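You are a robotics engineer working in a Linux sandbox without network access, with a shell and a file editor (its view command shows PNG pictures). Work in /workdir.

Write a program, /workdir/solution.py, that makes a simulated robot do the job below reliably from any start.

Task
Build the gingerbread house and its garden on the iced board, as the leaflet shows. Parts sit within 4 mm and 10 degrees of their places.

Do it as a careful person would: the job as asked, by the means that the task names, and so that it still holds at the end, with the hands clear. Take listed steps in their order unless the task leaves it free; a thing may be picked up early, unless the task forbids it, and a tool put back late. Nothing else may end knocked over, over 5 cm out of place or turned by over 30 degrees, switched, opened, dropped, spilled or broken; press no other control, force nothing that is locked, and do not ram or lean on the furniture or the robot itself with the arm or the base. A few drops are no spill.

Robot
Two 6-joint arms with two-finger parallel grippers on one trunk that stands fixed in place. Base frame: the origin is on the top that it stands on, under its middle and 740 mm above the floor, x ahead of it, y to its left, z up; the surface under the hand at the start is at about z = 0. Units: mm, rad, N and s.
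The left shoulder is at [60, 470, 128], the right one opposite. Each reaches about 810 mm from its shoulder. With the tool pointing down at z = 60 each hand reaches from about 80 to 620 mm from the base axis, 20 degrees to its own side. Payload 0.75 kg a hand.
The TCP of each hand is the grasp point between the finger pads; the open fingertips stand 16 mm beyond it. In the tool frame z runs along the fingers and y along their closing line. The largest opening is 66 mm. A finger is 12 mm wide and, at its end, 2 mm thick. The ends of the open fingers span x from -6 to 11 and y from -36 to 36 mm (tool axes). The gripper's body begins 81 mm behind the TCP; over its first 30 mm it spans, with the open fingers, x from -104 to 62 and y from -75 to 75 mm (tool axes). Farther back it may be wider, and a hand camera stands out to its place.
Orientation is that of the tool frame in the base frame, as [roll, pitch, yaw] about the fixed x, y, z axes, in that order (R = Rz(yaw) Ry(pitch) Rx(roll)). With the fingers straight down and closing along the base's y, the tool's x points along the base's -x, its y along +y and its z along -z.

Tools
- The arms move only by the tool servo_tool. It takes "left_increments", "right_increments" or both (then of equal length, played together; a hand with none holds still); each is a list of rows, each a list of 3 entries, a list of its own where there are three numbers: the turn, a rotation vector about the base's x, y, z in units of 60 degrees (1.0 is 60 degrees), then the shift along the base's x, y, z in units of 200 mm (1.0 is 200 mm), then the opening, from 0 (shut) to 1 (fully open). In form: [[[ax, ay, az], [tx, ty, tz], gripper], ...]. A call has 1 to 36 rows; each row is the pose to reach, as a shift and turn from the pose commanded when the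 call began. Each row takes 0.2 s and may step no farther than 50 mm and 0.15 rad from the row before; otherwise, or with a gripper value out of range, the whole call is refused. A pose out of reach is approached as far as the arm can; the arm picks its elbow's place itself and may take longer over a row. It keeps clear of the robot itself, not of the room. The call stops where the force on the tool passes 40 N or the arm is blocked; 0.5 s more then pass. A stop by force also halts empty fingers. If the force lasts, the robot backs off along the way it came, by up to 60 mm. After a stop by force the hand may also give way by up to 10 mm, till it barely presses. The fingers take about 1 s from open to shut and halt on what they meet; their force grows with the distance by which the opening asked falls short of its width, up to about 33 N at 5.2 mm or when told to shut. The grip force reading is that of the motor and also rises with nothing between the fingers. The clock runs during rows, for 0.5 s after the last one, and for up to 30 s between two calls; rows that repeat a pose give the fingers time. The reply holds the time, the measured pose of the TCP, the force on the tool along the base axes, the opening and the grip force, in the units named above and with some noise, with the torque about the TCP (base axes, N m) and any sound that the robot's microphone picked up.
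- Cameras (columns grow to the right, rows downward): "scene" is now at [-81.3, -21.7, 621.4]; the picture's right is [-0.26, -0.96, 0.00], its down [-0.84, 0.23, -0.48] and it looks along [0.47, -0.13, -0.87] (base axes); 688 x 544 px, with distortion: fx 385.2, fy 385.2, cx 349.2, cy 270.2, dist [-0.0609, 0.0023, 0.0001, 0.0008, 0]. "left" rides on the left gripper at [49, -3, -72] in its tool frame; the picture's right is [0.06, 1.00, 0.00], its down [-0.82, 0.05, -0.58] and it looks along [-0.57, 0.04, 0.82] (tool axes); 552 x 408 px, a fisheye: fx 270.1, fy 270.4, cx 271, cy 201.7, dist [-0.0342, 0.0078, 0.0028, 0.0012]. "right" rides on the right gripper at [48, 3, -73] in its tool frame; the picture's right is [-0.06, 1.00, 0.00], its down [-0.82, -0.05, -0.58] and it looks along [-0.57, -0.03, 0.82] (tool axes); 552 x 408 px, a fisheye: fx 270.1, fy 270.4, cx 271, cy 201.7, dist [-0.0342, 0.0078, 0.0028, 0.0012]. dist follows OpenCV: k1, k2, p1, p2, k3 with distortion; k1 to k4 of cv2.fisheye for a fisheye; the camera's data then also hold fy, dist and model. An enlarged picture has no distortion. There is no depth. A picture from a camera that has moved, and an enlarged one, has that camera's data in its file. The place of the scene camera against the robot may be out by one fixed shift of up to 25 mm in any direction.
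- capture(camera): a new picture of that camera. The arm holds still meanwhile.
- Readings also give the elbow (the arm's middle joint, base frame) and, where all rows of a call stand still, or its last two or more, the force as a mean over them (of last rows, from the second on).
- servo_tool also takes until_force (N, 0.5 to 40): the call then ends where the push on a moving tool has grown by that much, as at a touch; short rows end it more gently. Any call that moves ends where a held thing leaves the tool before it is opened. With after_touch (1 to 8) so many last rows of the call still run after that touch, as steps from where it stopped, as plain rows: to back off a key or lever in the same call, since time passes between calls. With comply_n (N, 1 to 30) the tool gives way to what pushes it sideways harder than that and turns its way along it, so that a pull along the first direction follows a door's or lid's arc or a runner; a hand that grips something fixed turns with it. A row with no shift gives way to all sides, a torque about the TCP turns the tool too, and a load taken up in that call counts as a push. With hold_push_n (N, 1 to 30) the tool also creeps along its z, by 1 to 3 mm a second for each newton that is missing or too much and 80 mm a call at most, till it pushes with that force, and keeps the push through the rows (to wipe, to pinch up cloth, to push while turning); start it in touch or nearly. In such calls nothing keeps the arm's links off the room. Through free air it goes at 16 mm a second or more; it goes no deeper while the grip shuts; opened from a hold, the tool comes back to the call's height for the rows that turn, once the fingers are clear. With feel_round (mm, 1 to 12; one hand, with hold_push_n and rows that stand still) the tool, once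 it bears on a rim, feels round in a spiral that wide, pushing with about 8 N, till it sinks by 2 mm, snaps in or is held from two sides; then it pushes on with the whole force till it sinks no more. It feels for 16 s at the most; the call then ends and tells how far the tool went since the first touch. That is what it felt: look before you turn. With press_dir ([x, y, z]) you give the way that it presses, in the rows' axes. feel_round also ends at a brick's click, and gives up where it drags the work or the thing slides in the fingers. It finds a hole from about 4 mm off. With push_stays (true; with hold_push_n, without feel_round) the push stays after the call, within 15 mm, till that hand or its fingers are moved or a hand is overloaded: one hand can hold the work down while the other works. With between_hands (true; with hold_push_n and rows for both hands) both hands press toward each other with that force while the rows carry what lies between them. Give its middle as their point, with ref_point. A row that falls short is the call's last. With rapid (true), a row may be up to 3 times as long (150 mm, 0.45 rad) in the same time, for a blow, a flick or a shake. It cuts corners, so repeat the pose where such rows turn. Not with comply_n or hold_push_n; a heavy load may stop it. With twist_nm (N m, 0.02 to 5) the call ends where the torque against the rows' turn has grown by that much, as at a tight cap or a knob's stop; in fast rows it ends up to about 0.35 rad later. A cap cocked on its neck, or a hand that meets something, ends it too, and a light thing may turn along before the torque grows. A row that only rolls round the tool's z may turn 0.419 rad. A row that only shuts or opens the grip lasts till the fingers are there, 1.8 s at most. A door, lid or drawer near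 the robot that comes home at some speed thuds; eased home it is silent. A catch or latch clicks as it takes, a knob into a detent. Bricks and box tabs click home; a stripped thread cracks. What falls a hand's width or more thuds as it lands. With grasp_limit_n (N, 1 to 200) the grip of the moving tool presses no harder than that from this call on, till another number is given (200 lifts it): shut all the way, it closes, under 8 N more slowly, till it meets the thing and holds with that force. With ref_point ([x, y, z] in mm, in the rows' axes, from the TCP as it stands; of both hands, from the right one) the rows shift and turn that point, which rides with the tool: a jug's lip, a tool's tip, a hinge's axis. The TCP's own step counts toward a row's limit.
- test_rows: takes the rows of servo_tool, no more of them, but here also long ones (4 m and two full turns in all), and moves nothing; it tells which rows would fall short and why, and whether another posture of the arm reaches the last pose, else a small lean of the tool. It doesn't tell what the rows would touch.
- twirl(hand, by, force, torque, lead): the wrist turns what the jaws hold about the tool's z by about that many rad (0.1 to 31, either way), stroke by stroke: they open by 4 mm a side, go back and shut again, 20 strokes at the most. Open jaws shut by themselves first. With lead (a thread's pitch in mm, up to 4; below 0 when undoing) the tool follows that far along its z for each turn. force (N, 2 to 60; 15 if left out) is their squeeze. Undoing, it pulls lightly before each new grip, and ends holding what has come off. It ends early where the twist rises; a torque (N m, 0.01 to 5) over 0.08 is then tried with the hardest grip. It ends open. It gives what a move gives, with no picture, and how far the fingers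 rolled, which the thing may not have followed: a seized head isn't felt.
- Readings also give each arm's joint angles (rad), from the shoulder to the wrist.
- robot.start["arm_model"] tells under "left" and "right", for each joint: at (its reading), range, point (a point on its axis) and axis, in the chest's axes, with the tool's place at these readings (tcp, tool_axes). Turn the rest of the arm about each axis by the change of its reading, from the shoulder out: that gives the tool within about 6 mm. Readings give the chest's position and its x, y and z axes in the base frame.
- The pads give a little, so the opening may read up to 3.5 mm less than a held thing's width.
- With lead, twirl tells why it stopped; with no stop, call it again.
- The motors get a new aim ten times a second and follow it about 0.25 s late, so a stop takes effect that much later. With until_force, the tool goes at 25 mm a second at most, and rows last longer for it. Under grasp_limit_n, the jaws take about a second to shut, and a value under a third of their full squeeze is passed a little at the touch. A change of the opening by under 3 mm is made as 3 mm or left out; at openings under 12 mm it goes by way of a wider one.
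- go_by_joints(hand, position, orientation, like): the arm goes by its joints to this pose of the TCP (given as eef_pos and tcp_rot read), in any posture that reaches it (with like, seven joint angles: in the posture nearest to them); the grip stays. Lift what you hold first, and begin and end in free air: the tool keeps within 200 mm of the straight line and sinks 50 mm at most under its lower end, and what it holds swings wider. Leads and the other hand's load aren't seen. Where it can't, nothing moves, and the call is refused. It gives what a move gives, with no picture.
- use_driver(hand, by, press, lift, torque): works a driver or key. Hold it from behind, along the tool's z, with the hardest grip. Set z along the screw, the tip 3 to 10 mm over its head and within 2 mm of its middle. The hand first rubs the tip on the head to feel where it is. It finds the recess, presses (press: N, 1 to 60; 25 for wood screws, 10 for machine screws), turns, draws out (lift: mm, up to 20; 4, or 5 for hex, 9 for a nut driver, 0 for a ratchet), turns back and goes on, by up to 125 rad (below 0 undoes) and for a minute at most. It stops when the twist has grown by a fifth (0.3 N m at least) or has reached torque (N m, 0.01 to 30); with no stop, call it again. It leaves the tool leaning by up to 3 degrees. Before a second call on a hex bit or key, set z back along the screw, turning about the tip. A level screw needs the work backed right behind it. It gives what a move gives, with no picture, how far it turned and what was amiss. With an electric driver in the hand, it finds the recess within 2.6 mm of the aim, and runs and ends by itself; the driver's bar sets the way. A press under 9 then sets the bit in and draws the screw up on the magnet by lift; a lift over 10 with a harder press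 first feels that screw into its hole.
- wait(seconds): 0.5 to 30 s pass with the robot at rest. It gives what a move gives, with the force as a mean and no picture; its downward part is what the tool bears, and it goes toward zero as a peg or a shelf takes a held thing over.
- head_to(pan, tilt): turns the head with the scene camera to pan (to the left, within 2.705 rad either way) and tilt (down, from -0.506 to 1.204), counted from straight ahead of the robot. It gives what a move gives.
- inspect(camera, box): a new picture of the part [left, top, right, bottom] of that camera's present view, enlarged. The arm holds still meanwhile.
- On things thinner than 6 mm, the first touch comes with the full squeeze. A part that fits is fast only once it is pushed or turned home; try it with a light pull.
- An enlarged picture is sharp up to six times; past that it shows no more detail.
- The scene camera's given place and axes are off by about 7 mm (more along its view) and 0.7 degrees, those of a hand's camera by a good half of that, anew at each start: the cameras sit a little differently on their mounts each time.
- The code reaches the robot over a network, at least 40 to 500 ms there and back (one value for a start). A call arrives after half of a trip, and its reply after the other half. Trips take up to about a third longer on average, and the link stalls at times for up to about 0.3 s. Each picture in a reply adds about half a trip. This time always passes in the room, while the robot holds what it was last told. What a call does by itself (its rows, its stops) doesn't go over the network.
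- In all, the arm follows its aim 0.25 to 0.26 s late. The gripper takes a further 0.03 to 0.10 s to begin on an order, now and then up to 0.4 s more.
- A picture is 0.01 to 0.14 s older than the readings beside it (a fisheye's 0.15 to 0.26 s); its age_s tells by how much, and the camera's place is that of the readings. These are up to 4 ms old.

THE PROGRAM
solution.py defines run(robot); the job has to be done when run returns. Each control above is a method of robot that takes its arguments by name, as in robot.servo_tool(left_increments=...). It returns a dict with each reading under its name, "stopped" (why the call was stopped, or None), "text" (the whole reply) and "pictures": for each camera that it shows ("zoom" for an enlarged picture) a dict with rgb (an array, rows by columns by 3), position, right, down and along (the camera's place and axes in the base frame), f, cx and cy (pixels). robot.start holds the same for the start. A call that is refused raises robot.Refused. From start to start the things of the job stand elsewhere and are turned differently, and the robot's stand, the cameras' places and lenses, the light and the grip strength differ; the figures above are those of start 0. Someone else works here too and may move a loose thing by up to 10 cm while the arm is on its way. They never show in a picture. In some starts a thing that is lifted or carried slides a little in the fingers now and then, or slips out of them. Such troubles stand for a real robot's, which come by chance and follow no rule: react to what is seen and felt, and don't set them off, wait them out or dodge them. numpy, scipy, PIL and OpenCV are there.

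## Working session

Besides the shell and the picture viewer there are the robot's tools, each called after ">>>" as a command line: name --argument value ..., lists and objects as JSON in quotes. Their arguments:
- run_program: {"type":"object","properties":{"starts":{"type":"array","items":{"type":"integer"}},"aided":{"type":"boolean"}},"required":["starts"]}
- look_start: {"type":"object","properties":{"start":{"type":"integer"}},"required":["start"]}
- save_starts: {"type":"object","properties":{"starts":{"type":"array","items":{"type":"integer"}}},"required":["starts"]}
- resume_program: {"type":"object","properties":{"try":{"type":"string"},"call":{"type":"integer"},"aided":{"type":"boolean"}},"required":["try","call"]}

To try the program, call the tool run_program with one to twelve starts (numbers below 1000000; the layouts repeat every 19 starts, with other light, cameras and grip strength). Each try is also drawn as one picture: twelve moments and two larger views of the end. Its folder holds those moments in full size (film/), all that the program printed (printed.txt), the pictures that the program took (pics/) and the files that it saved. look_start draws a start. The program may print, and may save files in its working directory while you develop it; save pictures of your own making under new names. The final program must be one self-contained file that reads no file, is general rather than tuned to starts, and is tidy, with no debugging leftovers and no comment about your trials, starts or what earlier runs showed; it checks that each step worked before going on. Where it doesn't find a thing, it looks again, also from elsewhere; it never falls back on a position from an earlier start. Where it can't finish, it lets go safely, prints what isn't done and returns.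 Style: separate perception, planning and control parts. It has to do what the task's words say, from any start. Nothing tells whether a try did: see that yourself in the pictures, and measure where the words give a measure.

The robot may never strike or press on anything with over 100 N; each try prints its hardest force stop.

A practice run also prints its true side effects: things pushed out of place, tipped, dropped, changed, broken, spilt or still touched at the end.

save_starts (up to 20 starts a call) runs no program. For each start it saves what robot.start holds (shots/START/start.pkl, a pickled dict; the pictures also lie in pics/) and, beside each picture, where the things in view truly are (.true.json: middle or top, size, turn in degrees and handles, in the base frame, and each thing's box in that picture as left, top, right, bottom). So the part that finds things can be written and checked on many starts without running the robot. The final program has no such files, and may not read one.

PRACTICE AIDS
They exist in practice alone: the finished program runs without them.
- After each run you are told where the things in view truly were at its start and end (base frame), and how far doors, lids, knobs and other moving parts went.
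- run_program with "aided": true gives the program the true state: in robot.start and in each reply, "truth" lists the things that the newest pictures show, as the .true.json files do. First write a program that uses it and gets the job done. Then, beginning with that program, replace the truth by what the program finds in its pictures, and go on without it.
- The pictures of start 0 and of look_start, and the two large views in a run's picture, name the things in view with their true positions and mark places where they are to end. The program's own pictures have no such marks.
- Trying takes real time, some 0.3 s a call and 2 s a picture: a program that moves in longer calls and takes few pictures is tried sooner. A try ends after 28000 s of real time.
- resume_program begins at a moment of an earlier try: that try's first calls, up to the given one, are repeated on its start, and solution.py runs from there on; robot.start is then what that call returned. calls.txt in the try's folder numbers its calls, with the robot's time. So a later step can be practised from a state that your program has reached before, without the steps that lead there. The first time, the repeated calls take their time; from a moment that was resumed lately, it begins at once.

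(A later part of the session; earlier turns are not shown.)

View /workdir/v/a.png

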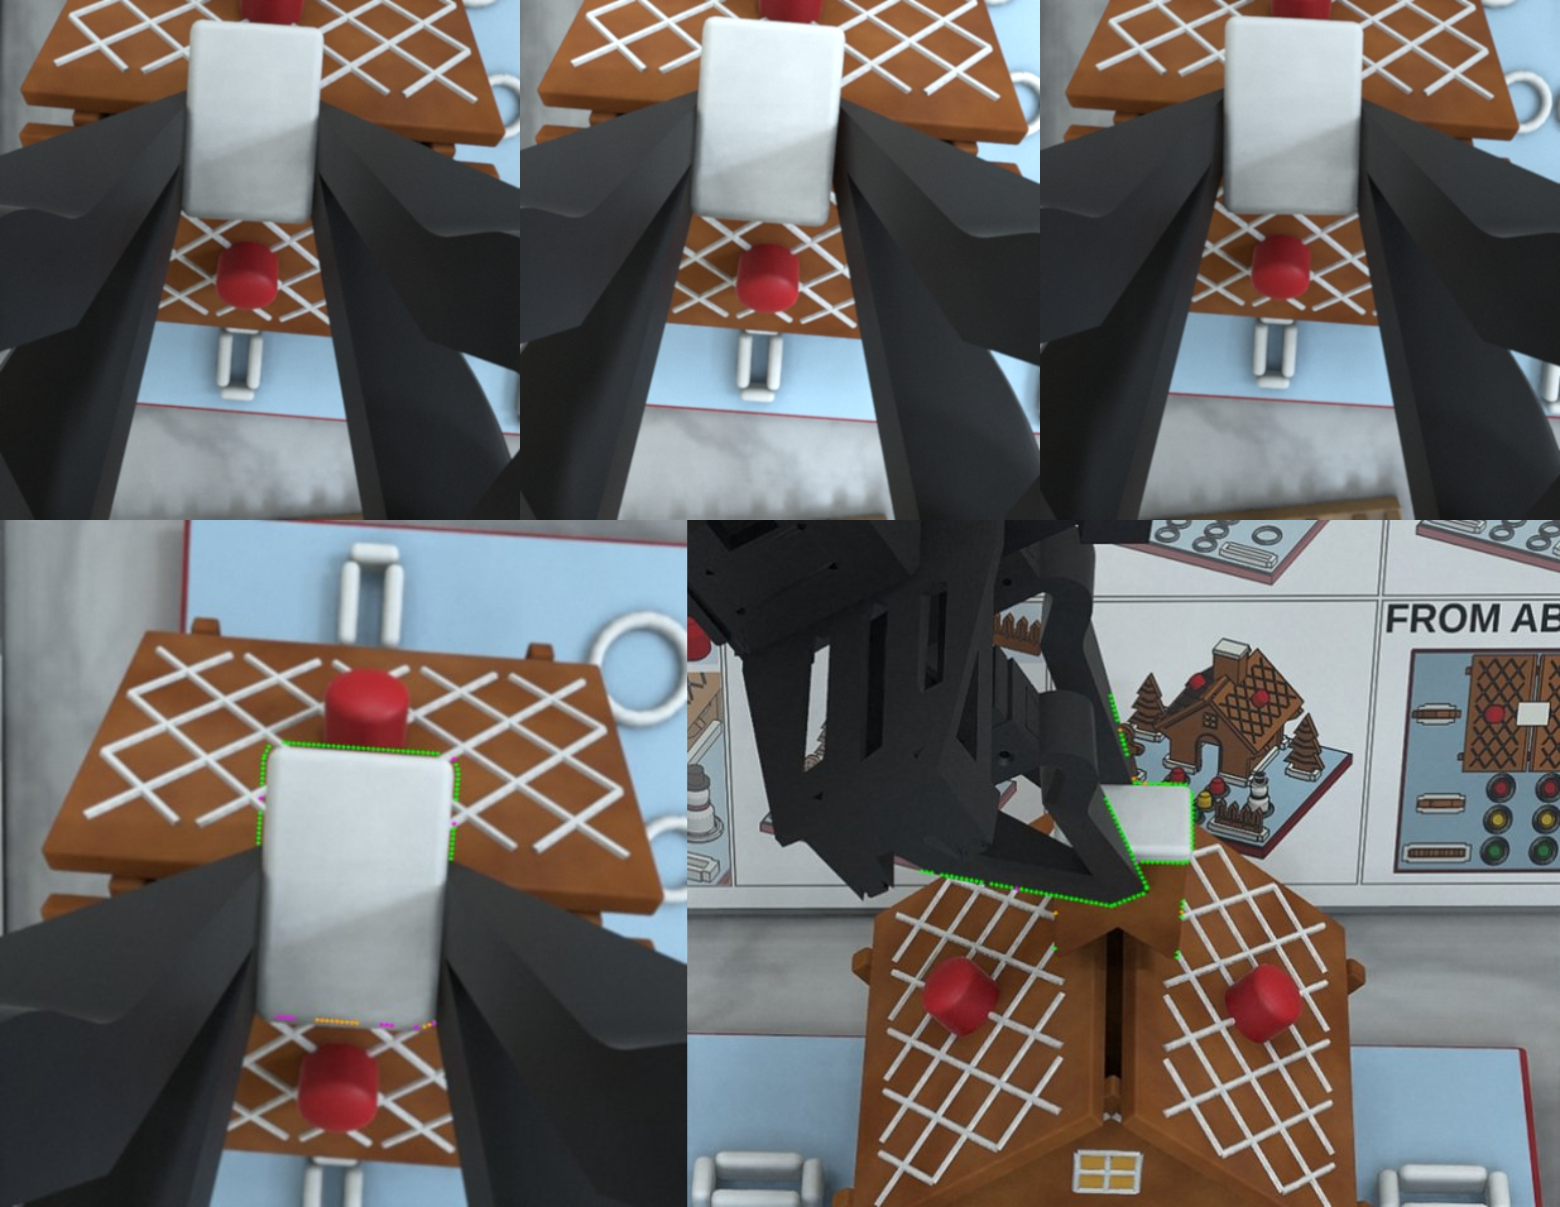

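```bash
cd /workdir; ls; wc -l src/*.py; cat src/70_job.py
```

```text
build.sh
dev
lg.sh
mont.py
pics
runs
shots
show.py
solution.py
src
src_bak1
src_bak2
src_bak3
src_bak4
src_bak5
src_bak6
start0
v
   134 src/00_head.py
   224 src/10_shapes.py
   139 src/20_kinematics.py
   334 src/30_vision.py
   364 src/35_search.py
   392 src/40_planning.py
    38 src/55_eye.py
   210 src/60_control.py
   525 src/70_job.py
  2360 total


# ======================================================================================================================
# The job
# ======================================================================================================================

def misplacement(part, goal):
    """How far a part is from a goal, as a share of what the task allows."""
    twists = np.array([between(pose, part.world) for pose in goal @ symmetries(part.name)])
    distance = np.linalg.norm(part.centre - apply(goal, part.shape.centre))
    angle = np.linalg.norm(twists[:, 3:5] if is_round(part.name) else twists[:, 3:], axis=1).min()
    return max(distance / 4, angle / (10 * DEG))


class Job:
    TRIES, HOVER = 10, 13.0

    def __init__(self, robot):
        self.robot, self.scene, self.seats = robot, Scene(), leaflet_seats()
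        self.arms = [Arm(robot, side) for side in ARM_SIDES]
        self.columns = [Thing("mast")] + [Thing("pedestal", shift(*arm.linkage.shoulder[:2])) for arm in self.arms]
        self.head, self.clutter, self.advanced = None, np.zeros(Heights.SIZE, np.float32), 0
        self.tries = dict.fromkeys((seat.label for seat in self.seats), 0)

    # Getting ready

    def wake(self):
        """Bring the arms out of the scene camera's way, find the things, and learn the arms' errors."""
        for arm in self.arms:
            rise = np.linspace(0, max(245 - arm.tool.pose[2, 3], 0), 3)
            with contextlib.suppress(Setback):
                arm.follow([arm.linkage.raised(arm.joints, rise), [arm.home]], BRISK)
            arm.eye = Eye(self.robot, arm.side, arm.hand)
            self.scene.grippers += [arm.hand, *arm.fingers]
        for pan, tilt in ((0, 1.05), (0, 1.15), (-0.3, 1.05), (0.3, 1.05), (0, 0.9)):
            if self.scene.board.lost:
                self.robot.head_to(pan=pan, tilt=tilt)
                self.head = Eye(self.robot, "scene")
                self.scene.search(self.head, [self.scene.board])
        if self.scene.board.lost:
            raise Setback("the board isn't to be seen")
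        self.scene.level(self.head)
        self.take_stock()
        for arm in self.arms:
            self.calibrate(arm)

    def calibrate(self, arm):
        """Learn where the hand's camera sits from the fingers, and the arm's errors from the board."""
        for _ in range(14):
            if len(arm.model.sightings) < 6:
                with contextlib.suppress(Setback):
                    self.travel(arm, self.planner(arm).vantage(arm, self.scene.board.centre))
                    if not arm.eye.settled:
                        self.align_eye(arm)
                    if not self.take_bearings(arm):
                        self.take_stock()
        self.take_stock()
        if len(arm.model.sightings) < 3:
            raise Setback(f"the {arm.side} hand's camera doesn't find the board")

    def take_bearings(self, arm):
        """Let the arm's model learn from a picture of the board. Tells whether the board was seen."""
        arm.rest()
        board, arm.tool.doubt = self.scene.board, spread(15, 4)
        fit = Fit([arm.tool], [(arm.eye.view(board.points), [board])], self.scene.bodies)
        spans = np.array([0, 0, 0, 9, 9, 6]) / (1 + len(arm.model.sightings) / 2)
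        seen = verdict(fit.scan(arm.eye.frame.world, spans).refine((20, 12, 8, 5, 3)), [board])
        if seen:
            fit.accept()
            arm.model.learn(arm.joints, arm.tool.pose, arm.tool.doubt)
        LOG("calibrate", arm.side, seen, fit.departure() / np.repeat([1, DEG], 3), fit=fit)
        arm.correct(np.eye(4))
        return seen

    def align_eye(self, arm):
        arm.eye.frame.doubt = spread(3.5, 0.8)
        for opening in (20, 42, FULL_OPENING):
            arm.open(opening)
            arm.rest()
            ends = box((-15, 15), np.multiply(SIDES, opening / 2 + 18), (-22, 22), BLACK)[0]
            fit = Fit([arm.eye.frame], [(arm.eye.view(apply(arm.tool.pose, ends)), arm.fingers)], arm.fingers)
            if verdict(fit.seek(arm.eye.frame.world, (9, 9, 8, 0, 0, 0)), arm.fingers):
                fit.accept()
                arm.eye.settled = True
            else:
                fit.undo()
            LOG("align", arm.side, fit.departure() / np.repeat([1, DEG], 3), fit=fit)

    # Looking and moving

    def take_stock(self):
        """With the arms out of the way, check the known things, search for lost ones and map what else is about."""
        for arm in sorted(self.arms, key=self.check_cargo) * 3:
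            if np.abs(arm.joints - arm.home).max() > 0.05:
                with contextlib.suppress(Setback):
                    self.travel(arm, arm.home)
            self.check_cargo(arm)
        view = self.head.view()
        self.scene.review(self.head, view)
        self.clutter = Heights.of_clutter(Novelty(view, self.scene.bodies), self.columns)

    def check_cargo(self, arm):
        if arm.cargo and arm.width < 0.4 * arm.grasp.widths:
            self.scene.lose(arm.cargo)
            arm.cargo = None
        return arm.cargo is not None

    def hunt(self, name):
        """Search for the lost parts of a name, standing or fallen: with the scene camera, then with the hands' own."""
        parts, board = [part for part in self.scene.things if part.name == name and part.lost], self.scene.board
        around = apply(board.world, [(0, 160, 0), (-210, 110, 0), (210, 110, 0), (0, -60, 0)])
        self.scene.search(self.head, parts, fallen=True)
        for target in [place for part in parts for place in part.haunts[:1]] + list(around):
            if all(part.lost for part in parts):
                with contextlib.suppress(Setback):
                    eye = self.overlook(target).eye
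                    for fallen in (False, True):
                        self.scene.search(eye, parts, fallen)
                self.take_stock()

    def overlook(self, place):
        """Bring a hand's camera over a place, with the fingers out of its view. Gives the arm."""
        for arm in sorted(self.arms, key=lambda arm: np.linalg.norm(arm.linkage.shoulder - place)):
            if (joints := self.planner(arm).vantage(arm, place, (0.1, 0.3))) is not None:
                arm.opening = FULL_OPENING
                self.travel(arm, joints)
                self.sight(arm, place[None], [])
                return arm
        raise Setback("no hand can look there")

    def study(self, part):
        """Fix the pose of a part that may lie anyhow from two cameras. If they disagree, search again from above."""
        views = [self.head.view(surroundings(part.points, 25))]
        arm = self.overlook(part.centre)
        if not self.triangulate(arm, part, views):
            self.scene.lose(part)
            if self.scene.examine(arm.eye, part, part.haunts[0] + 14 * UP, fallen=True):
                self.triangulate(arm, part, views)
        self.take_stock()

    def triangulate(self, arm, part, views):
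        """Fit a part to earlier views and to a new one from a hand. Tells whether they agree on it."""
        views = [*views, *self.sight(arm, surroundings(part.points, 7), [arm.eye])]
        part.doubt_place(8, 6)
        LOG("shot", self, arm, part, views)
        fit = Fit([part, arm.tool], [(view, [part]) for view in views], self.scene.known)
        fit.seek(shift(*part.centre), (18, 18, 20, 0, 0, 0))
        LOG("study", part.name, fit.departure()[:6] / np.repeat([1, DEG], 3), to_twist(part.pose), fit=fit, part=part)
        agreed = False not in [verdict(fit, [part], view) for view in views]
        if not agreed:
            fit.undo()
        return agreed

    def planner(self, arm=None, without=None, planned=()):
        """A planner among the planned and known things but one; for one arm's moves, the other hand is among them."""
        bodies = [*self.columns, *planned, *(self.scene.bodies if arm else self.scene.known)]
        bodies = [body for body in bodies if body is not without and not (arm and body.rides_on(arm.tool))]
        return Planner(Heights(self.clutter, bodies), self.arms)

    def travel(self, arm, joints, descend=True):
        if joints is None:
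            raise Setback("the place is out of reach")
        cargo = apply(arm.cargo.pose, skin(arm.cargo.name)) if arm.cargo else np.zeros((0, 3))
        legs = self.planner(arm).route(arm, arm.joints, joints, arm.opening or arm.width, cargo)
        if legs is None and joints is arm.home:
            legs = [arm.linkage.raised(arm.joints, np.arange(0.0, 181, 20)), [joints]]
        if legs is None:
            arm.mishaps.append(joints)
            raise Setback("there is no free way")
        arm.follow(legs[:None if descend else 2], STEADY if arm.cargo else BRISK)

    def sight(self, arm, focus, eyes):
        """Pictures of some points, with the tool's pose and doubt as the arm's model gives them."""
        arm.rest()
        arm.correct(np.eye(4))
        arm.tool.doubt = arm.model.doubt(arm.joints) + spread(0.6, 0.15)
        return [eye.view(surroundings(focus, 18)) for eye in eyes]

    def sight_both(self, arm, focus):
        return self.sight(arm, focus, (arm.eye, self.head))

    def sight_board(self, arm, focus):
        """Pictures of some points by the board, from which the poses of the board and the tool are corrected.

        Where too little of the board shows, the parts on it count too.
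        """
        board, views = self.scene.board, self.sight_both(arm, focus)
        members = self.scene.members(board)
        board.doubt_rest(1)
        fit = Fit([board, arm.tool], [(view, [board]) for view in views], self.scene.bodies).refine()
        if not all(verdict(fit, [board], view) for view in views):
            fit.undo()
            fit = Fit([board, arm.tool], [(view, members) for view in views], self.scene.bodies).refine()
        LOG("  board", fit.departure()[:6] / np.repeat([1, DEG], 3), arm=arm, fit=fit)
        if verdict(fit, members) is False:
            fit.undo()
            raise Setback("the board isn't where it was")
        fit.accept()
        return views

    def locate(self, arm, part, views, **search):
        """Correct the poses of a part and of the tool from pictures. Gives the verdict on the part."""
        LOG("shot", self, arm, part, views)
        held = part.parent in [other.tool for other in self.arms]
        if held:
            carry = carry_twist(shift(*-PAD) @ part.pose)
            part.doubt = carry @ spread((1, 0.4, 1), 1 if part.name in BISCUITS else 2) @ carry.T
        else:
            part.doubt_rest(2)
        sights = [(view, [part] + arm.fingers * (view.mount is None)) for view in views]
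        fit = Fit([part, arm.tool], sights, self.scene.bodies, size_doubt=0.015 if held else 1e-5)
        fit.seek(part.parent.pose @ shift(*PAD), (16, 0, 16, 0, 12, 0), **search) if held else fit.refine()
        verdicts = [verdict(fit, [part], view) for view in views]
        seen = any(verdicts) or (False if False in verdicts else None)
        LOG("locate", part.name, seen, fit.departure()[:6] / np.repeat([1, DEG], 3), arm=arm, fit=fit, part=part)
        fit.accept() if seen else fit.undo()
        arm.trust_look()
        return seen

    # Handling a part

    def take(self, arm, part, grasp, way):
        """Grip a part, coming from the side to which the way points."""
        arm.opening = opening = min(grasp.widths + 2 * FINGER_GAP, FULL_OPENING)
        self.travel(arm, arm.joints_for(shift(*way) @ part.world @ grasp.poses))
        if self.locate(arm, part, self.sight(arm, part.points, [arm.eye])) is False:
            arm.mishaps.append(arm.joints)
            if part.showing is None and part.parent is None:
                self.scene.lose(part)
            raise Setback(f"the {part.name} isn't where it was")
        tool = part.world @ grasp.poses
        arm.glide([shift(*way) @ tool, tool], SLOW)
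        arm.settle(tool, shift(*PAD), (1.8, 1.3, 1.8))
        if np.linalg.norm(arm.miss(tool, shift(*PAD))[:3]) < 3.5:
            arm.shut(squeeze(part.name))
        LOG("gripped", part.name, arm.width, grasp.widths, arm.miss(tool, shift(*PAD)) / np.repeat([1, DEG], 3))
        if abs(arm.width - grasp.widths + 0.5) > 2.5 + 0.05 * grasp.widths:
            arm.mishaps.append(arm.joints)
            arm.open(opening)
            arm.glide([shift(*way) @ arm.tool.pose], SLOW)
            raise Setback(f"the fingers missed the {part.name}")
        slide = arm.miss(tool, shift(*PAD)) * (1, 0, 1, 0, 1, 0)
        part.parent, part.pose = arm.tool, inverse(grasp.poses @ shift(*PAD) @ from_twist(slide) @ shift(*-PAD))
        arm.cargo, arm.grasp, arm.displays, part.haunts = part, grasp, 0, []

    def release(self, arm, way):
        arm.cargo = None
        arm.open(arm.grasp.widths + 2 * FINGER_GAP)
        arm.glide([shift(*way) @ arm.tool.pose], SLOW)

    def look_at_cargo(self, arm, goal, sight, **search):
        """Find how the cargo sits in the fingers. Tells whether it has slid since the last look."""
        part, before = arm.cargo, arm.cargo.pose
        if not self.check_cargo(arm):
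            raise Setback(f"the {part.name} slipped out")
        views = sight(arm, np.r_[part.points, apply(goal, part.shape.points)])
        arm.tool.doubt = arm.tool.doubt + spread(0.015 * np.linalg.norm((goal - part.world)[:3, 3]), 0)
        if self.locate(arm, part, views, **search) is False:
            raise Setback(f"the {part.name} isn't seen in the fingers")
        return np.abs(between(before, part.pose) / np.repeat([1, DEG], 3)).max() > 3

    def display(self, arm):
        """Show the cargo to the scene camera, in case it has slid far."""
        self.travel(arm, self.planner(arm).display(arm, self.head))
        self.look_at_cargo(arm, arm.cargo.world, self.sight_both, leans=(0, -22, 22, -44, 44),
                           shifts=((0, 0, 0), (0, 0, 18), (-18, 0, 9), (18, 0, 9)), margin=7)
        arm.displays += 1

    def set_down(self, arm, goal, aside, parent):
        """Carry the cargo over its goal, line it up by sight, lower it and let go."""
        part, way, sight = arm.cargo, way_out(goal), self.sight_board if parent else self.sight_both
        place, along, low = Frame(goal), aside @ goal[:3, 0] * goal[:3, 0], release_height(part.name)
        place.attach(parent)

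        def tool(height, offset):
            return shift(*height * way + offset) @ place.world @ inverse(part.pose)

        for look in range(4):
            if look < 2:
                self.travel(arm, arm.joints_for(tool(self.HOVER, aside)), descend=look > 0)
            self.scene.suspect(apply(goal, part.shape.centre), part.shape.radius)
            slid = self.look_at_cargo(arm, place.world, sight, margin=7 + 8 * arm.displays)
            if slid and (part.name in BISCUITS or np.isinf(self.planner(arm).costs(arm, place.world[None], arm.held))):
                raise Setback(f"the {part.name} has slid in the fingers")
            stages = [tool(self.HOVER, along), tool(low + 4, along), tool(low, along / 4)]
            if look > 0 and arm.lower(stages, slack=1.2 + 0.7 * look):
                break
        else:
            arm.mishaps.append(arm.joints)
            raise Setback(f"the {part.name} didn't go home")
        part.parent, part.pose, part.showing = parent, place.pose, np.inf
        self.release(arm, arm.grasp.lifts * way)
        if self.locate(arm, part, sight(arm, part.points)) is False:
            raise Setback(f"the {part.name} didn't stay")
        LOG("placed", part.name, between(place.world, part.world) / np.repeat([1, DEG], 3))

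    def hand_over(self, plan):
        giver, part = plan.arm, plan.arm.cargo
        self.travel(giver, giver.joints_for(plan.goal @ inverse(part.pose)))
        self.look_at_cargo(giver, plan.goal, self.sight_both)
        self.take(plan.taker, part, plan.taking, -60 * (part.world @ plan.taking.poses)[:3, 2])
        self.release(giver, -60 * giver.tool.pose[:3, 2])

    def carry_out(self, part, plan, aside=np.zeros(3)):
        if not plan.arm:
            raise Setback(f"the {part.name} can't be brought there")
        arm, board = plan.arm, self.scene.board
        LOG("plan", part.name, arm.side, plan.kind, plan.cost, to_twist(plan.grasp.poses), plan.grasp.lifts)
        if not arm.cargo:
            part.source = part.world
            self.scene.confirm(self.head, part)
            if part.lost:
                raise Setback(f"the {part.name} has moved")
            way = way_out(part.world)
            self.take(arm, part, plan.grasp, plan.grasp.lifts * way)
            arm.glide([shift(*20 * way) @ arm.tool.pose], SLOW)
        if plan.kind == "hand":
            self.hand_over(plan)
        else:
            self.set_down(arm, plan.goal, board.pose[:3, :3] @ aside, board if plan.kind == "seat" else None)

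    def holds(self, part, planner):
        """The ways in which each arm holds a part or could take it."""
        return {arm: arm.held for arm in self.arms if arm.cargo is part} or planner.holds(part)

    def cargo(self):
        return [arm.cargo for arm in self.arms if arm.cargo]

    def attempt(self, label, action, *arguments):
        """Try an action, after a look at whatever is still in a hand, and take stock."""
        LOG("step", label, job=self)
        try:
            for arm in self.arms:
                if arm.cargo:
                    self.display(arm)
            action(*arguments)
        except Setback as setback:
            print(f"{label}: {setback}")
        self.take_stock()

    def stow(self, part, planned=()):
        """Put a part out of the way: a biscuit back where it came from, and else upright on a free place."""
        holds, planner = self.holds(part, self.planner(without=part)), self.planner(without=part, planned=planned)
        goals = part.source @ symmetries(part.name) if part.name in BISCUITS else planner.free_poses(part.name)
        self.carry_out(part, planner.direct(holds, goals, "top"))

    def lay_down(self, arm):
        """Without a look, lower the cargo onto a free place as it sits in the fingers, or back where it came from."""
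        part, planner = arm.cargo, self.planner(arm)
        goals = np.r_[planner.free_poses(part.name, TOOL_DOWN @ part.pose), part.source @ symmetries(part.name)]
        if (plan := planner.direct({arm: arm.held}, goals, "top")).arm:
            self.travel(arm, arm.joints_for(shift(z=30) @ plan.goal @ plan.grasp.poses))
            arm.glide([shift(z=3) @ plan.goal @ plan.grasp.poses], GENTLE, touching=True)
            self.scene.lose(part)
            self.release(arm, 60 * UP)

    # Bringing the board within reach

    def preview(self, distance):
        """The board, this far forward, with the tall parts on it."""
        board = Thing("board", self.scene.board.pose @ shift(y=distance))
        return [board] + [Thing(seat.name, seat.pose, board) for seat in self.seats if not is_low(seat.name)]

    def awkwardness(self, distance):
        """The greatest cost of reaching a low seat beside the house, with the board this far forward."""
        planned = self.preview(distance)
        planner = Planner(Heights(self.clutter, self.columns + planned), self.arms)
        return max(planner.direct({arm: grasps_of(seat.name) for arm in self.arms},
                                  planned[0].pose @ seat.pose @ symmetries(seat.name)[:2], "seat").cost
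                   for seat in self.seats if is_low(seat.name))

    def advance(self):
        """How far the board has to go forward, short of racks and clutter, for all of its seats to be in reach."""
        best = self.awkwardness(0), 0
        if best[0] > 2.5:
            racks = Heights(self.clutter, [thing for thing in self.scene.known if thing.name in RACK_LOADS])
            for distance in range(20, 181, 20):
                lead = apply(self.scene.board.pose, [(x, 115 + distance, 0) for x in np.linspace(-132, 132, 45)])
                if best[0] < 0.9 or not racks.is_bare(lead, 1).all():
                    break
                best = min(best, (self.awkwardness(distance), distance))
        return best[1]

    def make_way(self, distance):
        """Clear a part out of the board's way or, with none left there, push the board."""
        def is_ahead(part):
            across, along, _ = apply(inverse(self.scene.board.pose), part.points).T
            return ((np.abs(across) < 140) & (along > 0) & (along < distance + 160)).any()

        ahead = self.cargo() or [part for part in self.scene.known if part.name in LOOSE_PARTS and is_ahead(part)]
        if ahead:
            self.stow(ahead[0], self.preview(distance) + self.preview(distance + 60)[:1])
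        else:
            self.push_board(distance)

    def brace(self, plan):
        """Set a hand down where a push on the board begins."""
        if not plan.arm:
            raise Setback("the board can't be pushed")
        board, arm, handle, rise = self.scene.board, plan.arm, plan.grasp.poses, shift(z=plan.grasp.lifts)
        LOG("slide", plan.cost, arm.side, to_twist(handle))
        arm.opening = plan.grasp.widths + 2 * FINGER_GAP
        self.travel(arm, arm.joints_for(rise @ board.pose @ handle))
        self.sight_board(arm, apply(board.pose @ handle, [(-50, -50, 16), (50, 50, 16)]))
        arm.trust_look()
        arm.glide([rise @ board.pose @ handle, board.pose @ handle], SLOW)
        arm.settle(board.pose @ handle, shift(*PAD), (2, 2, 1.5))

    def push_board(self, distance):
        """Slide the board along its length with the fingertips, in one stroke, as each start jolts what is on it."""
        board, (pushes, lead), plans = self.scene.board, board_handles(distance > 0), []
        motion = shift(*distance * board.pose[:3, 1])
        load = [Thing(part.name, motion @ part.world) for part in self.scene.members(board)[1:]]
        after, end = Planner(Heights(self.clutter, self.columns + load), self.arms), motion @ board.pose @ shift(y=lead)
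        for sides, handles in pushes.items():
            holds = {arm: handles._replace(costs=after.costs(arm, end[None], handles)[0])
                     for arm in self.arms if arm.side in sides}
            plans.append(self.planner().direct(holds, board.pose[None], "push"))
        for plan in plans:
            self.brace(plan)
        glide_together({plan.arm: end @ plan.grasp.poses for plan in plans}, 2 * GENTLE)
        board.pose, board.showing, self.advanced = motion @ board.pose, np.inf, self.advanced + distance
        for plan in plans:
            plan.arm.glide([shift(z=rise) @ board.pose @ plan.grasp.poses for rise in (0, plan.grasp.lifts)], SLOW)

    # The leaflet's steps

    def goal_of(self, seat):
        return self.scene.board.world @ seat.pose

    def filler(self, seat, slack=1):
        """The part that sits in a seat, if one does."""
        return next((part for part in self.scene.known if part.name == seat.name and part not in self.cargo()
                     and misplacement(part, self.goal_of(seat)) < slack), None)

    def slack(self, seat):
        """A part has to sit well within its bounds at first. One that is built on or won't sit better is let be."""
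        later = self.seats[self.seats.index(seat) + 1:]
        return 1.6 if self.tries[seat.label] >= 4 else 1 if any(self.tries[other.label] for other in later) else 0.7

    def next_seat(self):
        """The first empty seat, or the first for the part in a hand."""
        names = [part.name for part in self.cargo()]
        return next((seat for seat in self.seats
                     if seat.name in (names or [seat.name]) and not self.filler(seat, self.slack(seat))), None)

    def spare_parts(self, seat):
        """The parts that could fill a seat. One that is in a hand or in the seat's way is the only choice."""
        seated = [self.filler(other, 1.6) for other in self.seats if other is not seat]
        parts = [part for part in self.scene.known if part.name == seat.name and part not in seated]
        place = apply(self.goal_of(seat), SHAPES[seat.name].centre)
        return self.cargo() or [part for part in parts if np.linalg.norm(part.centre - place) < 18] or parts

    def fill(self, seat):
        """Bring a part to a seat, or a stage nearer to it."""
        if self.scene.board.lost:
            raise Setback("the board isn't to be seen")
        if not self.cargo() and any(part.lost and part.name == seat.name for part in self.scene.things):
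            self.hunt(seat.name)
        for part in self.spare_parts(seat):
            if part.haunts and part.parent is None:
                self.study(part)
        options = []
        for part in self.spare_parts(seat):
            planner = self.planner(without=part)
            holds = self.holds(part, planner)
            plan = planner.plan(seat.name, holds, self.goal_of(seat))
            options.append((part, planner.rescue(part, holds) if part.haunts and not plan.arm else plan))
        if not options:
            raise Setback(f"no {seat.name} is to be seen")
        self.carry_out(*min(options, key=lambda option: option[1].cost), seat.aside)

    def build(self):
        """Fill the seats in their order, until all are filled or one has had all of its tries."""
        while (seat := self.next_seat()) and self.tries[seat.label] < self.TRIES:
            self.tries[seat.label] += 1
            self.attempt(seat.label, self.fill, seat)

    def check_work(self):
        """Look closely at all that is on the board."""
        for thing in self.scene.group(self.scene.board):
            thing.showing = np.inf
        self.take_stock()

    def let_go(self):
        """Put down whatever is still in a hand."""
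        for part in self.cargo() * 2:
            if part in self.cargo():
                self.attempt(part.name, self.stow, part)
        for arm in self.arms:
            if arm.cargo:
                with contextlib.suppress(Setback):
                    self.lay_down(arm)
                self.take_stock()

    def finish(self):
        self.check_work()
        self.build()
        self.let_go()

    def do(self):
        self.wake()
        for _ in range(self.TRIES):
            if not self.scene.board.lost and (distance := self.advance()):
                self.attempt("board", self.make_way, distance)
            else:
                break
        self.build()
        self.finish()
        if self.advanced > 40:
            self.attempt("board", self.push_board, 25 - self.advanced)
            self.finish()

    def report(self):
        missing = [seat.label for seat in self.seats if not self.filler(seat)]
        print("Not done: " + ", ".join(missing) if missing else "The house and its garden are built.")


def run(robot):
    job = Job(robot)
    try:
        job.do()
    except Setback as setback:
        print(f"Can't begin: {setback}")
    job.report()
```

```bash
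cd /workdir; cat src/00_head.py src/60_control.py src/55_eye.py
```

```text
"""Build the gingerbread house and its garden on the iced board.

The file has five parts: geometry and shapes, perception, planning, control, and the job itself.
Lengths are in mm and angles in rad. A pose is a 4 x 4 matrix, and a twist is a shift followed by a turn.
"""
import contextlib
import functools
import itertools
from collections import namedtuple

import cv2
import numpy as np
from scipy.linalg import block_diag
from scipy.spatial import ConvexHull
from scipy.spatial.transform import Rotation


# ======================================================================================================================
# Geometry
# ======================================================================================================================

DEG = np.pi / 180
UP = np.array([0.0, 0.0, 1.0])


def shift(x=0.0, y=0.0, z=0.0):
    pose = np.eye(4)
    pose[:3, 3] = x, y, z
    return pose


def turn(x=0.0, y=0.0, z=0.0):
    """The pose of a rotation vector."""
    pose = np.eye(4)
    pose[:3, :3] = cv2.Rodrigues(np.array([x, y, z], float))[0]
    return pose


def from_twist(twist):
    return shift(*twist[:3]) @ turn(*twist[3:])


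def to_twist(pose):
    return np.r_[pose[:3, 3], Rotation.from_matrix(pose[:3, :3]).as_rotvec()]


def inverse(pose):
    result = np.eye(4)
    result[:3, :3] = pose[:3, :3].T
    result[:3, 3] = -pose[:3, :3].T @ pose[:3, 3]
    return result


def between(start, end):
    """The twist, in the axes of start, that leads to end."""
    return to_twist(inverse(start) @ end)


def blend(start, end, share):
    return start @ from_twist(share * between(start, end))


def apply(pose, points):
    return np.asarray(points) @ pose[:3, :3].T + pose[:3, 3]


def unit(vectors):
    return vectors / np.maximum(np.linalg.norm(vectors, axis=-1, keepdims=True), 1e-9)


def yaw_of(pose):
    return np.arctan2(pose[1, 0], pose[0, 0])


def spread(shifts, turns):
    """The covariance of a twist from its standard deviations in mm and degrees."""
    return np.diag(np.r_[np.broadcast_to(shifts, 3), np.broadcast_to(turns, 3) * DEG] ** 2)


def carry_twist(pose):
    """The matrix that re-expresses a twist of a frame as one of the frame at the given pose in it."""
    back = pose[:3, :3].T
    return np.block([[back, -back @ np.cross(np.eye(3), pose[:3, 3])], [np.zeros((3, 3)), back]])


class Shape:
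    """A rigid thing as a union of coloured convex solids, each given by the points that span it."""

    def __init__(self, solids, trim=()):
        solids, self.bulk = [*solids, *trim], len(solids)
        self.points = np.concatenate([points for points, _ in solids])
        self.colours = np.array([colour for _, colour in solids])
        self.centres = np.array([points.mean(0) for points, _ in solids])
        self.radii = np.array([np.linalg.norm(points - points.mean(0), axis=1).max() for points, _ in solids])
        self.planes, edges, first = [], [], 0
        for index, (points, _) in enumerate(solids):
            hull = ConvexHull(points)
            self.planes.append(np.unique(hull.equations.round(4), axis=0))
            for face, corner in itertools.product(range(len(hull.simplices)), range(3)):
                other = hull.neighbors[face, corner]
                if other > face and hull.equations[face, :3] @ hull.equations[other, :3] < 0.9999:
                    a, b = np.delete(hull.simplices[face], corner)
                    cuts = int(np.linalg.norm(points[a] - points[b]) / 8) + 1
                    edges += [(index, first + a, first + b, k / cuts, (k + 1) / cuts,
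                               *hull.equations[face], *hull.equations[other]) for k in range(cuts)]
            first += len(points)
        edges = np.array(edges)
        self.edge_solid, self.edge_points = edges[:, 0].astype(int), edges[:, 1:3].astype(int)
        self.edge_span, self.edge_faces = edges[:, 3:5], edges[:, 5:].reshape(-1, 2, 4)
        self.low, self.high = self.points.min(0), self.points.max(0)
        self.centre, self.radius = (self.low + self.high) / 2, np.linalg.norm(self.high - self.low) / 2

    def along_edges(self, edges, shares):
        a, b = self.points[self.edge_points[edges, 0]], self.points[self.edge_points[edges, 1]]
        return a + (b - a) * shares[:, None]

    def cast(self, eye, rays, trim=True):
        """The distance along each unit ray to the first solid that it meets, and that solid's colour."""
        depths, colours = np.full(len(rays), np.inf), np.full(len(rays), -1)
        offsets = self.centres - eye
        near = (offsets ** 2).sum(1)[:, None] - np.maximum(offsets @ rays.T, 0) ** 2 < self.radii[:, None] ** 2
        for index in np.flatnonzero(near.any(1)[:None if trim else self.bulk]):
            chosen, planes = np.flatnonzero(near[index]), self.planes[index]
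            slopes = rays[chosen] @ planes[:, :3].T + 1e-12
            crossings = -(planes[:, :3] @ eye + planes[:, 3]) / slopes
            enter = np.where(slopes < 0, crossings, -np.inf).max(1)
            leave = np.where(slopes > 0, crossings, np.inf).min(1)
            hit = (enter < leave) & (enter > 0) & (enter < depths[chosen])
            depths[chosen[hit]], colours[chosen[hit]] = enter[hit], self.colours[index]
        return depths, colours

    def clearance(self, points):
        """How far each point lies outside the solids, the trim left out."""
        return np.min([(points @ planes[:, :3].T + planes[:, 3]).max(1) for planes in self.planes[:self.bulk]], axis=0)


# ======================================================================================================================
# Control: arms
# ======================================================================================================================

ARM_SIDES = {"left": 1, "right": -1}
BRISK, STEADY, SLOW, GENTLE = 42.0, 32.0, 9.0, 3.0


class Setback(Exception):
    """A step didn't work. The job then takes stock and tries again."""


class Friction:
    """How far each joint rests from its command: a band that is set by the joint's load and tuned from the readings."""

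    MIDDLES = np.array([[0, 3.0, 7.2, 0.3, -0.5, 0], [0, 29.0, 0, 9.0, 6.0, 0]]) / 1000
    HALF_WIDTHS = np.array([[2.7, 8.8, 7.9, 2.3, 3.7, 3.6], [0, 16.0, 0, 0, 0, 0]]) / 1000

    def __init__(self, linkage):
        self.linkage, self.tuning = linkage, np.zeros(6)

    def lag(self, joints, ways):
        """Reading minus command after a move in these directions; a way of 0 gives the middle of the band."""
        loads = self.linkage.loads(joints)
        middle = self.MIDDLES[0] + self.MIDDLES[1] * loads + self.tuning
        return middle - ways * (self.HALF_WIDTHS[0] + self.HALF_WIDTHS[1] * np.abs(loads))

    def learn(self, ways, errors):
        self.tuning += 0.12 * np.abs(ways) * np.clip(errors, -0.01, 0.01)


class Arm:
    """One arm. Its tool frame follows the readings through the arm's model and a correction from the latest look."""

    READING_WEIGHT = np.linalg.inv(spread(0.12, 0.05))
    JOINT_WEIGHT = np.eye(6) / 0.00055 ** 2

    def __init__(self, robot, side):
        self.robot, self.side, self.sign = robot, side, ARM_SIDES[side]
        self.model = ArmModel((60, 470 * self.sign, 128))
        self.linkage, self.friction = self.model.linkage, Friction(self.model.linkage)
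        self.home = self.linkage.joints(shift(290, 480 * self.sign, 270) @ TOOL_DOWN)
        self.tool, self.correction = Frame(np.eye(4)), np.eye(4)
        self.hand = Thing("hand", parent=self.tool)
        self.fingers = [Thing(f"finger {side}", parent=self.tool) for side in SIDES]
        self.opening, self.mishaps, self.displays = FULL_OPENING, [], 0
        self.eye = self.cargo = self.grasp = None
        self.read(robot.start)
        self.anchor()

    @property
    def held(self):
        """The grasp in which the cargo now is, as a set of one."""
        return Grasps(*(np.array([value]) for value in (inverse(self.cargo.pose), *self.grasp[1:])))

    def read(self, reply):
        pose = shift(*reply[f"{self.side}_eef_pos"])
        pose[:3, :3] = Rotation.from_euler("xyz", reply[f"{self.side}_tcp_rot"]).as_matrix()
        joints = np.delete(reply[f"{self.side}_joint angles"], 2) * np.where([1, 0, 0, 1, 0, 1], -self.sign, 1)
        slopes = self.linkage.jacobian(joints)
        pull = slopes.T @ self.READING_WEIGHT @ between(self.linkage.tool(joints), pose)
        self.joints = joints + np.linalg.solve(self.JOINT_WEIGHT + slopes.T @ self.READING_WEIGHT @ slopes, pull)
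        self.width = reply[f"{self.side}_grip_width"]
        self.correct(self.correction)
        for side, finger in zip(SIDES, self.fingers):
            finger.pose = shift(y=side * self.width / 2)

    def correct(self, correction):
        self.correction, self.tool.pose = correction, self.model.tool(self.joints) @ correction

    def trust_look(self):
        """Keep the tool's pose that a fit has given, for the moves near by."""
        self.correct(inverse(self.model.tool(self.joints)) @ self.tool.pose)

    def joints_for(self, tool):
        return self.model.joints(tool @ inverse(self.correction))

    def aversion(self, joints):
        """The cost of postures near those in which something went wrong."""
        return sum(1.5 * np.exp(-((joints - mishap) ** 2).sum(-1) / 0.25 ** 2) for mishap in self.mishaps)

    def anchor(self):
        """Command the pose in which the arm rests, so that the command is known."""
        self.command = self.joints - self.friction.lag(self.joints, np.zeros(6))
        pose = self.linkage.tool(self.command)
        with contextlib.suppress(self.robot.Refused):
            self.read(self.robot.go_by_joints(hand=self.side, position=pose[:3, 3].tolist(),
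                                              orientation=Rotation.from_matrix(pose[:3, :3]).as_euler("xyz").tolist()))

    def rows(self, commands):
        start = self.linkage.tool(self.command)
        return [[(to_twist(pose @ inverse(start))[3:] / (60 * DEG)).tolist(),
                 ((pose - start)[:3, 3] / 200).tolist(), self.opening / FULL_OPENING]
                for pose in self.linkage.tool(np.array(commands))]

    def steps(self, corners, pace):
        """Joint angles after the first corner and through the others, at most pace mm apart."""
        path = []
        for start, end in zip(corners, corners[1:]):
            poses = self.linkage.tool(np.linspace(start, end, 13))
            moves = np.linalg.norm([between(*pair).reshape(2, 3) for pair in zip(poses, poses[1:])], axis=2).max(0)
            path += list(np.linspace(start, end, int(12 * max(moves * (1, 340)) / pace) + 2)[1:])
        return path

    def lead(self, legs, pace):
        """The commands for legs of joint angles, with a pause after each; they lead the joints by their friction.

        Also where the joints should come to rest, and the way in which each last moved.
        """
        path = [self.joints]
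        for leg in legs:
            path += self.steps([path[-1], *leg], pace) + [leg[-1]]
        resting, ways, commands = self.joints, np.zeros(6), [self.command]
        for joints in path[1:-1]:
            moving = np.abs(joints - resting) > 0.0009
            ways = np.where(moving, np.sign(joints - resting), ways)
            slack = moving * (resting - self.friction.lag(resting, ways) - commands[-1])
            if np.abs(slack).max() > 0.008:
                commands.append(commands[-1] + 0.8 * slack)
            resting = np.where(moving, joints, resting)
            commands.append(np.where(ways, resting - self.friction.lag(joints, ways), commands[-1]))
        return self.steps(commands, 48), resting, ways

    def follow(self, legs, pace, touching=False):
        commands, resting, ways = self.lead(legs, pace)
        drive({self: commands})
        if not touching:
            self.friction.learn(ways, self.joints - resting)

    def lines(self, tools, pace):
        """The legs for straight lines through these poses of the tool, as far as the joints' limits allow."""
        legs = []
        for start, end in zip([self.tool.pose, *tools], tools):
            count = int(np.linalg.norm((end - start)[:3, 3]) / pace) + 2
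            legs.append(self.joints_for(np.array([blend(start, end, share) for share in np.linspace(0, 1, count)[1:]])))
        low, high = np.minimum(self.linkage.low, self.joints), np.maximum(self.linkage.high, self.joints)
        return [np.clip(leg, low, high) for leg in legs]

    def glide(self, tools, pace, touching=False):
        self.follow(self.lines(tools, pace), 1.5 * pace, touching)

    def miss(self, tool, frame):
        """The twist by which a frame that rides on the tool is off where it would be with the tool at this pose."""
        return between(tool @ frame, self.tool.pose @ frame)

    def settle(self, tool, frame, slack):
        """Correct the tool's pose until the frame is within the slack of its place along each of its axes."""
        for _ in range(2):
            if (np.abs(self.miss(tool, frame)[:3]) > slack).any():
                self.glide([tool], GENTLE)
        LOG("settle", self.side, self.miss(tool, frame) / np.repeat([1, DEG], 3))

    def lower(self, stages, slack):
        """Lower the cargo through these poses of the tool. If it strays or is held up, go back to the first one.

        At the last pose it has to be within the slack of its place.
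        """
        self.settle(stages[0], self.cargo.pose, (1.2, 1.0, 3))
        for index, stage in enumerate(stages):
            if index:
                self.glide([stage], GENTLE, touching=True)
            miss = self.miss(stage, self.cargo.pose)
            LOG("lowered" if index else "hovering", self.cargo.name, miss / np.repeat([1, DEG], 3))
            strays = np.linalg.norm(miss[:2]) > slack if stage is stages[-1] else np.abs(miss[:2]).max() > 3
            if strays or (index and miss[2] > 3.5):
                self.glide(stages[:1], SLOW)
                return False
        return True

    def rest(self):
        """Come to rest, as a hand camera's picture is older than the readings."""
        self.read(self.robot.wait(seconds=0.5))

    def open(self, opening):
        self.opening = min(opening, FULL_OPENING)
        drive({self: [self.command]})

    def shut(self, force):
        self.opening = 0
        drive({self: [self.command]}, grasp_limit_n=force)


def drive(orders, **options):
    """Play the commands of one arm, or equally many of both arms together."""
    robot, count = next((arm.robot, len(commands)) for arm, commands in orders.items())
    for first in range(0, count, 36):
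        batch = {arm: commands[first:first + 36] for arm, commands in orders.items()}
        try:
            reply = robot.servo_tool(**{f"{arm.side}_increments": arm.rows(batch[arm]) for arm in batch}, **options)
        except robot.Refused as refusal:
            raise Setback("a move was refused") from refusal
        for arm, commands in batch.items():
            arm.command = commands[-1]
            arm.read(reply)
        if reply["stopped"] or "out of reach" in reply["text"]:
            robot.wait(seconds=1.5)
            for arm in batch:
                arm.mishaps.append(arm.joints)
                arm.anchor()
            raise Setback(f"a move was stopped: {reply['stopped'] or 'out of reach'}")


def glide_together(tools, pace):
    """Move each arm's tool in a straight line to its pose, so that they all arrive at once."""
    orders = {arm: arm.lead(arm.lines([tool], pace), 1.5 * pace)[0] for arm, tool in tools.items()}
    count = max(map(len, orders.values()))
    drive({arm: [commands[index] for index in np.linspace(0, len(commands) - 1, count).round().astype(int)]
           for arm, commands in orders.items()})


# ======================================================================================================================
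# Control: cameras
# ======================================================================================================================

def camera_pose(picture):
    pose = shift(*picture["position"])
    pose[:3, :3] = Rotation.from_matrix(np.c_[picture["right"], picture["down"], picture["along"]]).as_matrix()
    return pose


class Eye:
    """One of the robot's cameras. It is settled once its pose has been corrected from its own pictures."""

    def __init__(self, robot, name, mount=None):
        self.robot, self.name, self.mount, self.settled = robot, name, mount, False
        picture = robot.capture(camera=name)["pictures"][name]
        self.frame = Frame(camera_pose(picture))
        self.frame.attach(mount)
        self.cast, self.size = colour_cast(picture["rgb"]), np.array(picture["rgb"].shape[1::-1])
        self.matrix = np.array([[picture["f"], 0, picture["cx"]], [0, picture["fy"], picture["cy"]], [0, 0, 1]])
        self.lens = cv2.fisheye if picture["model"] == "fisheye" else cv2
        self.distortion = np.array(picture["dist"], float)

    def view(self, points=None):
        """A new picture without distortion, enlarged on the given points of the world or else of all in view."""
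        low, high = np.zeros(2), self.size
        if points is not None:
            local = apply(inverse(self.frame.world), points)
            local[:, 2] = np.maximum(local[:, 2], 0.7 * np.linalg.norm(local[:, :2], axis=1))
            pixels = self.lens.projectPoints(local[None], np.zeros(3), np.zeros(3), self.matrix, self.distortion)[0]
            low, high = (np.clip(ends, 0, self.size) for ends in (pixels.min((0, 1)), pixels.max((0, 1))))
            half = np.maximum((high - low) / 2, self.size / 12)
            middle = np.clip((high + low) / 2, half, self.size - half)
            low, high = middle - half, middle + half
        reply = self.robot.inspect(camera=self.name, box=[int(value) for value in (*low, *high)])
        return View(reply["pictures"]["zoom"], self.frame, self.cast, self.mount)
```

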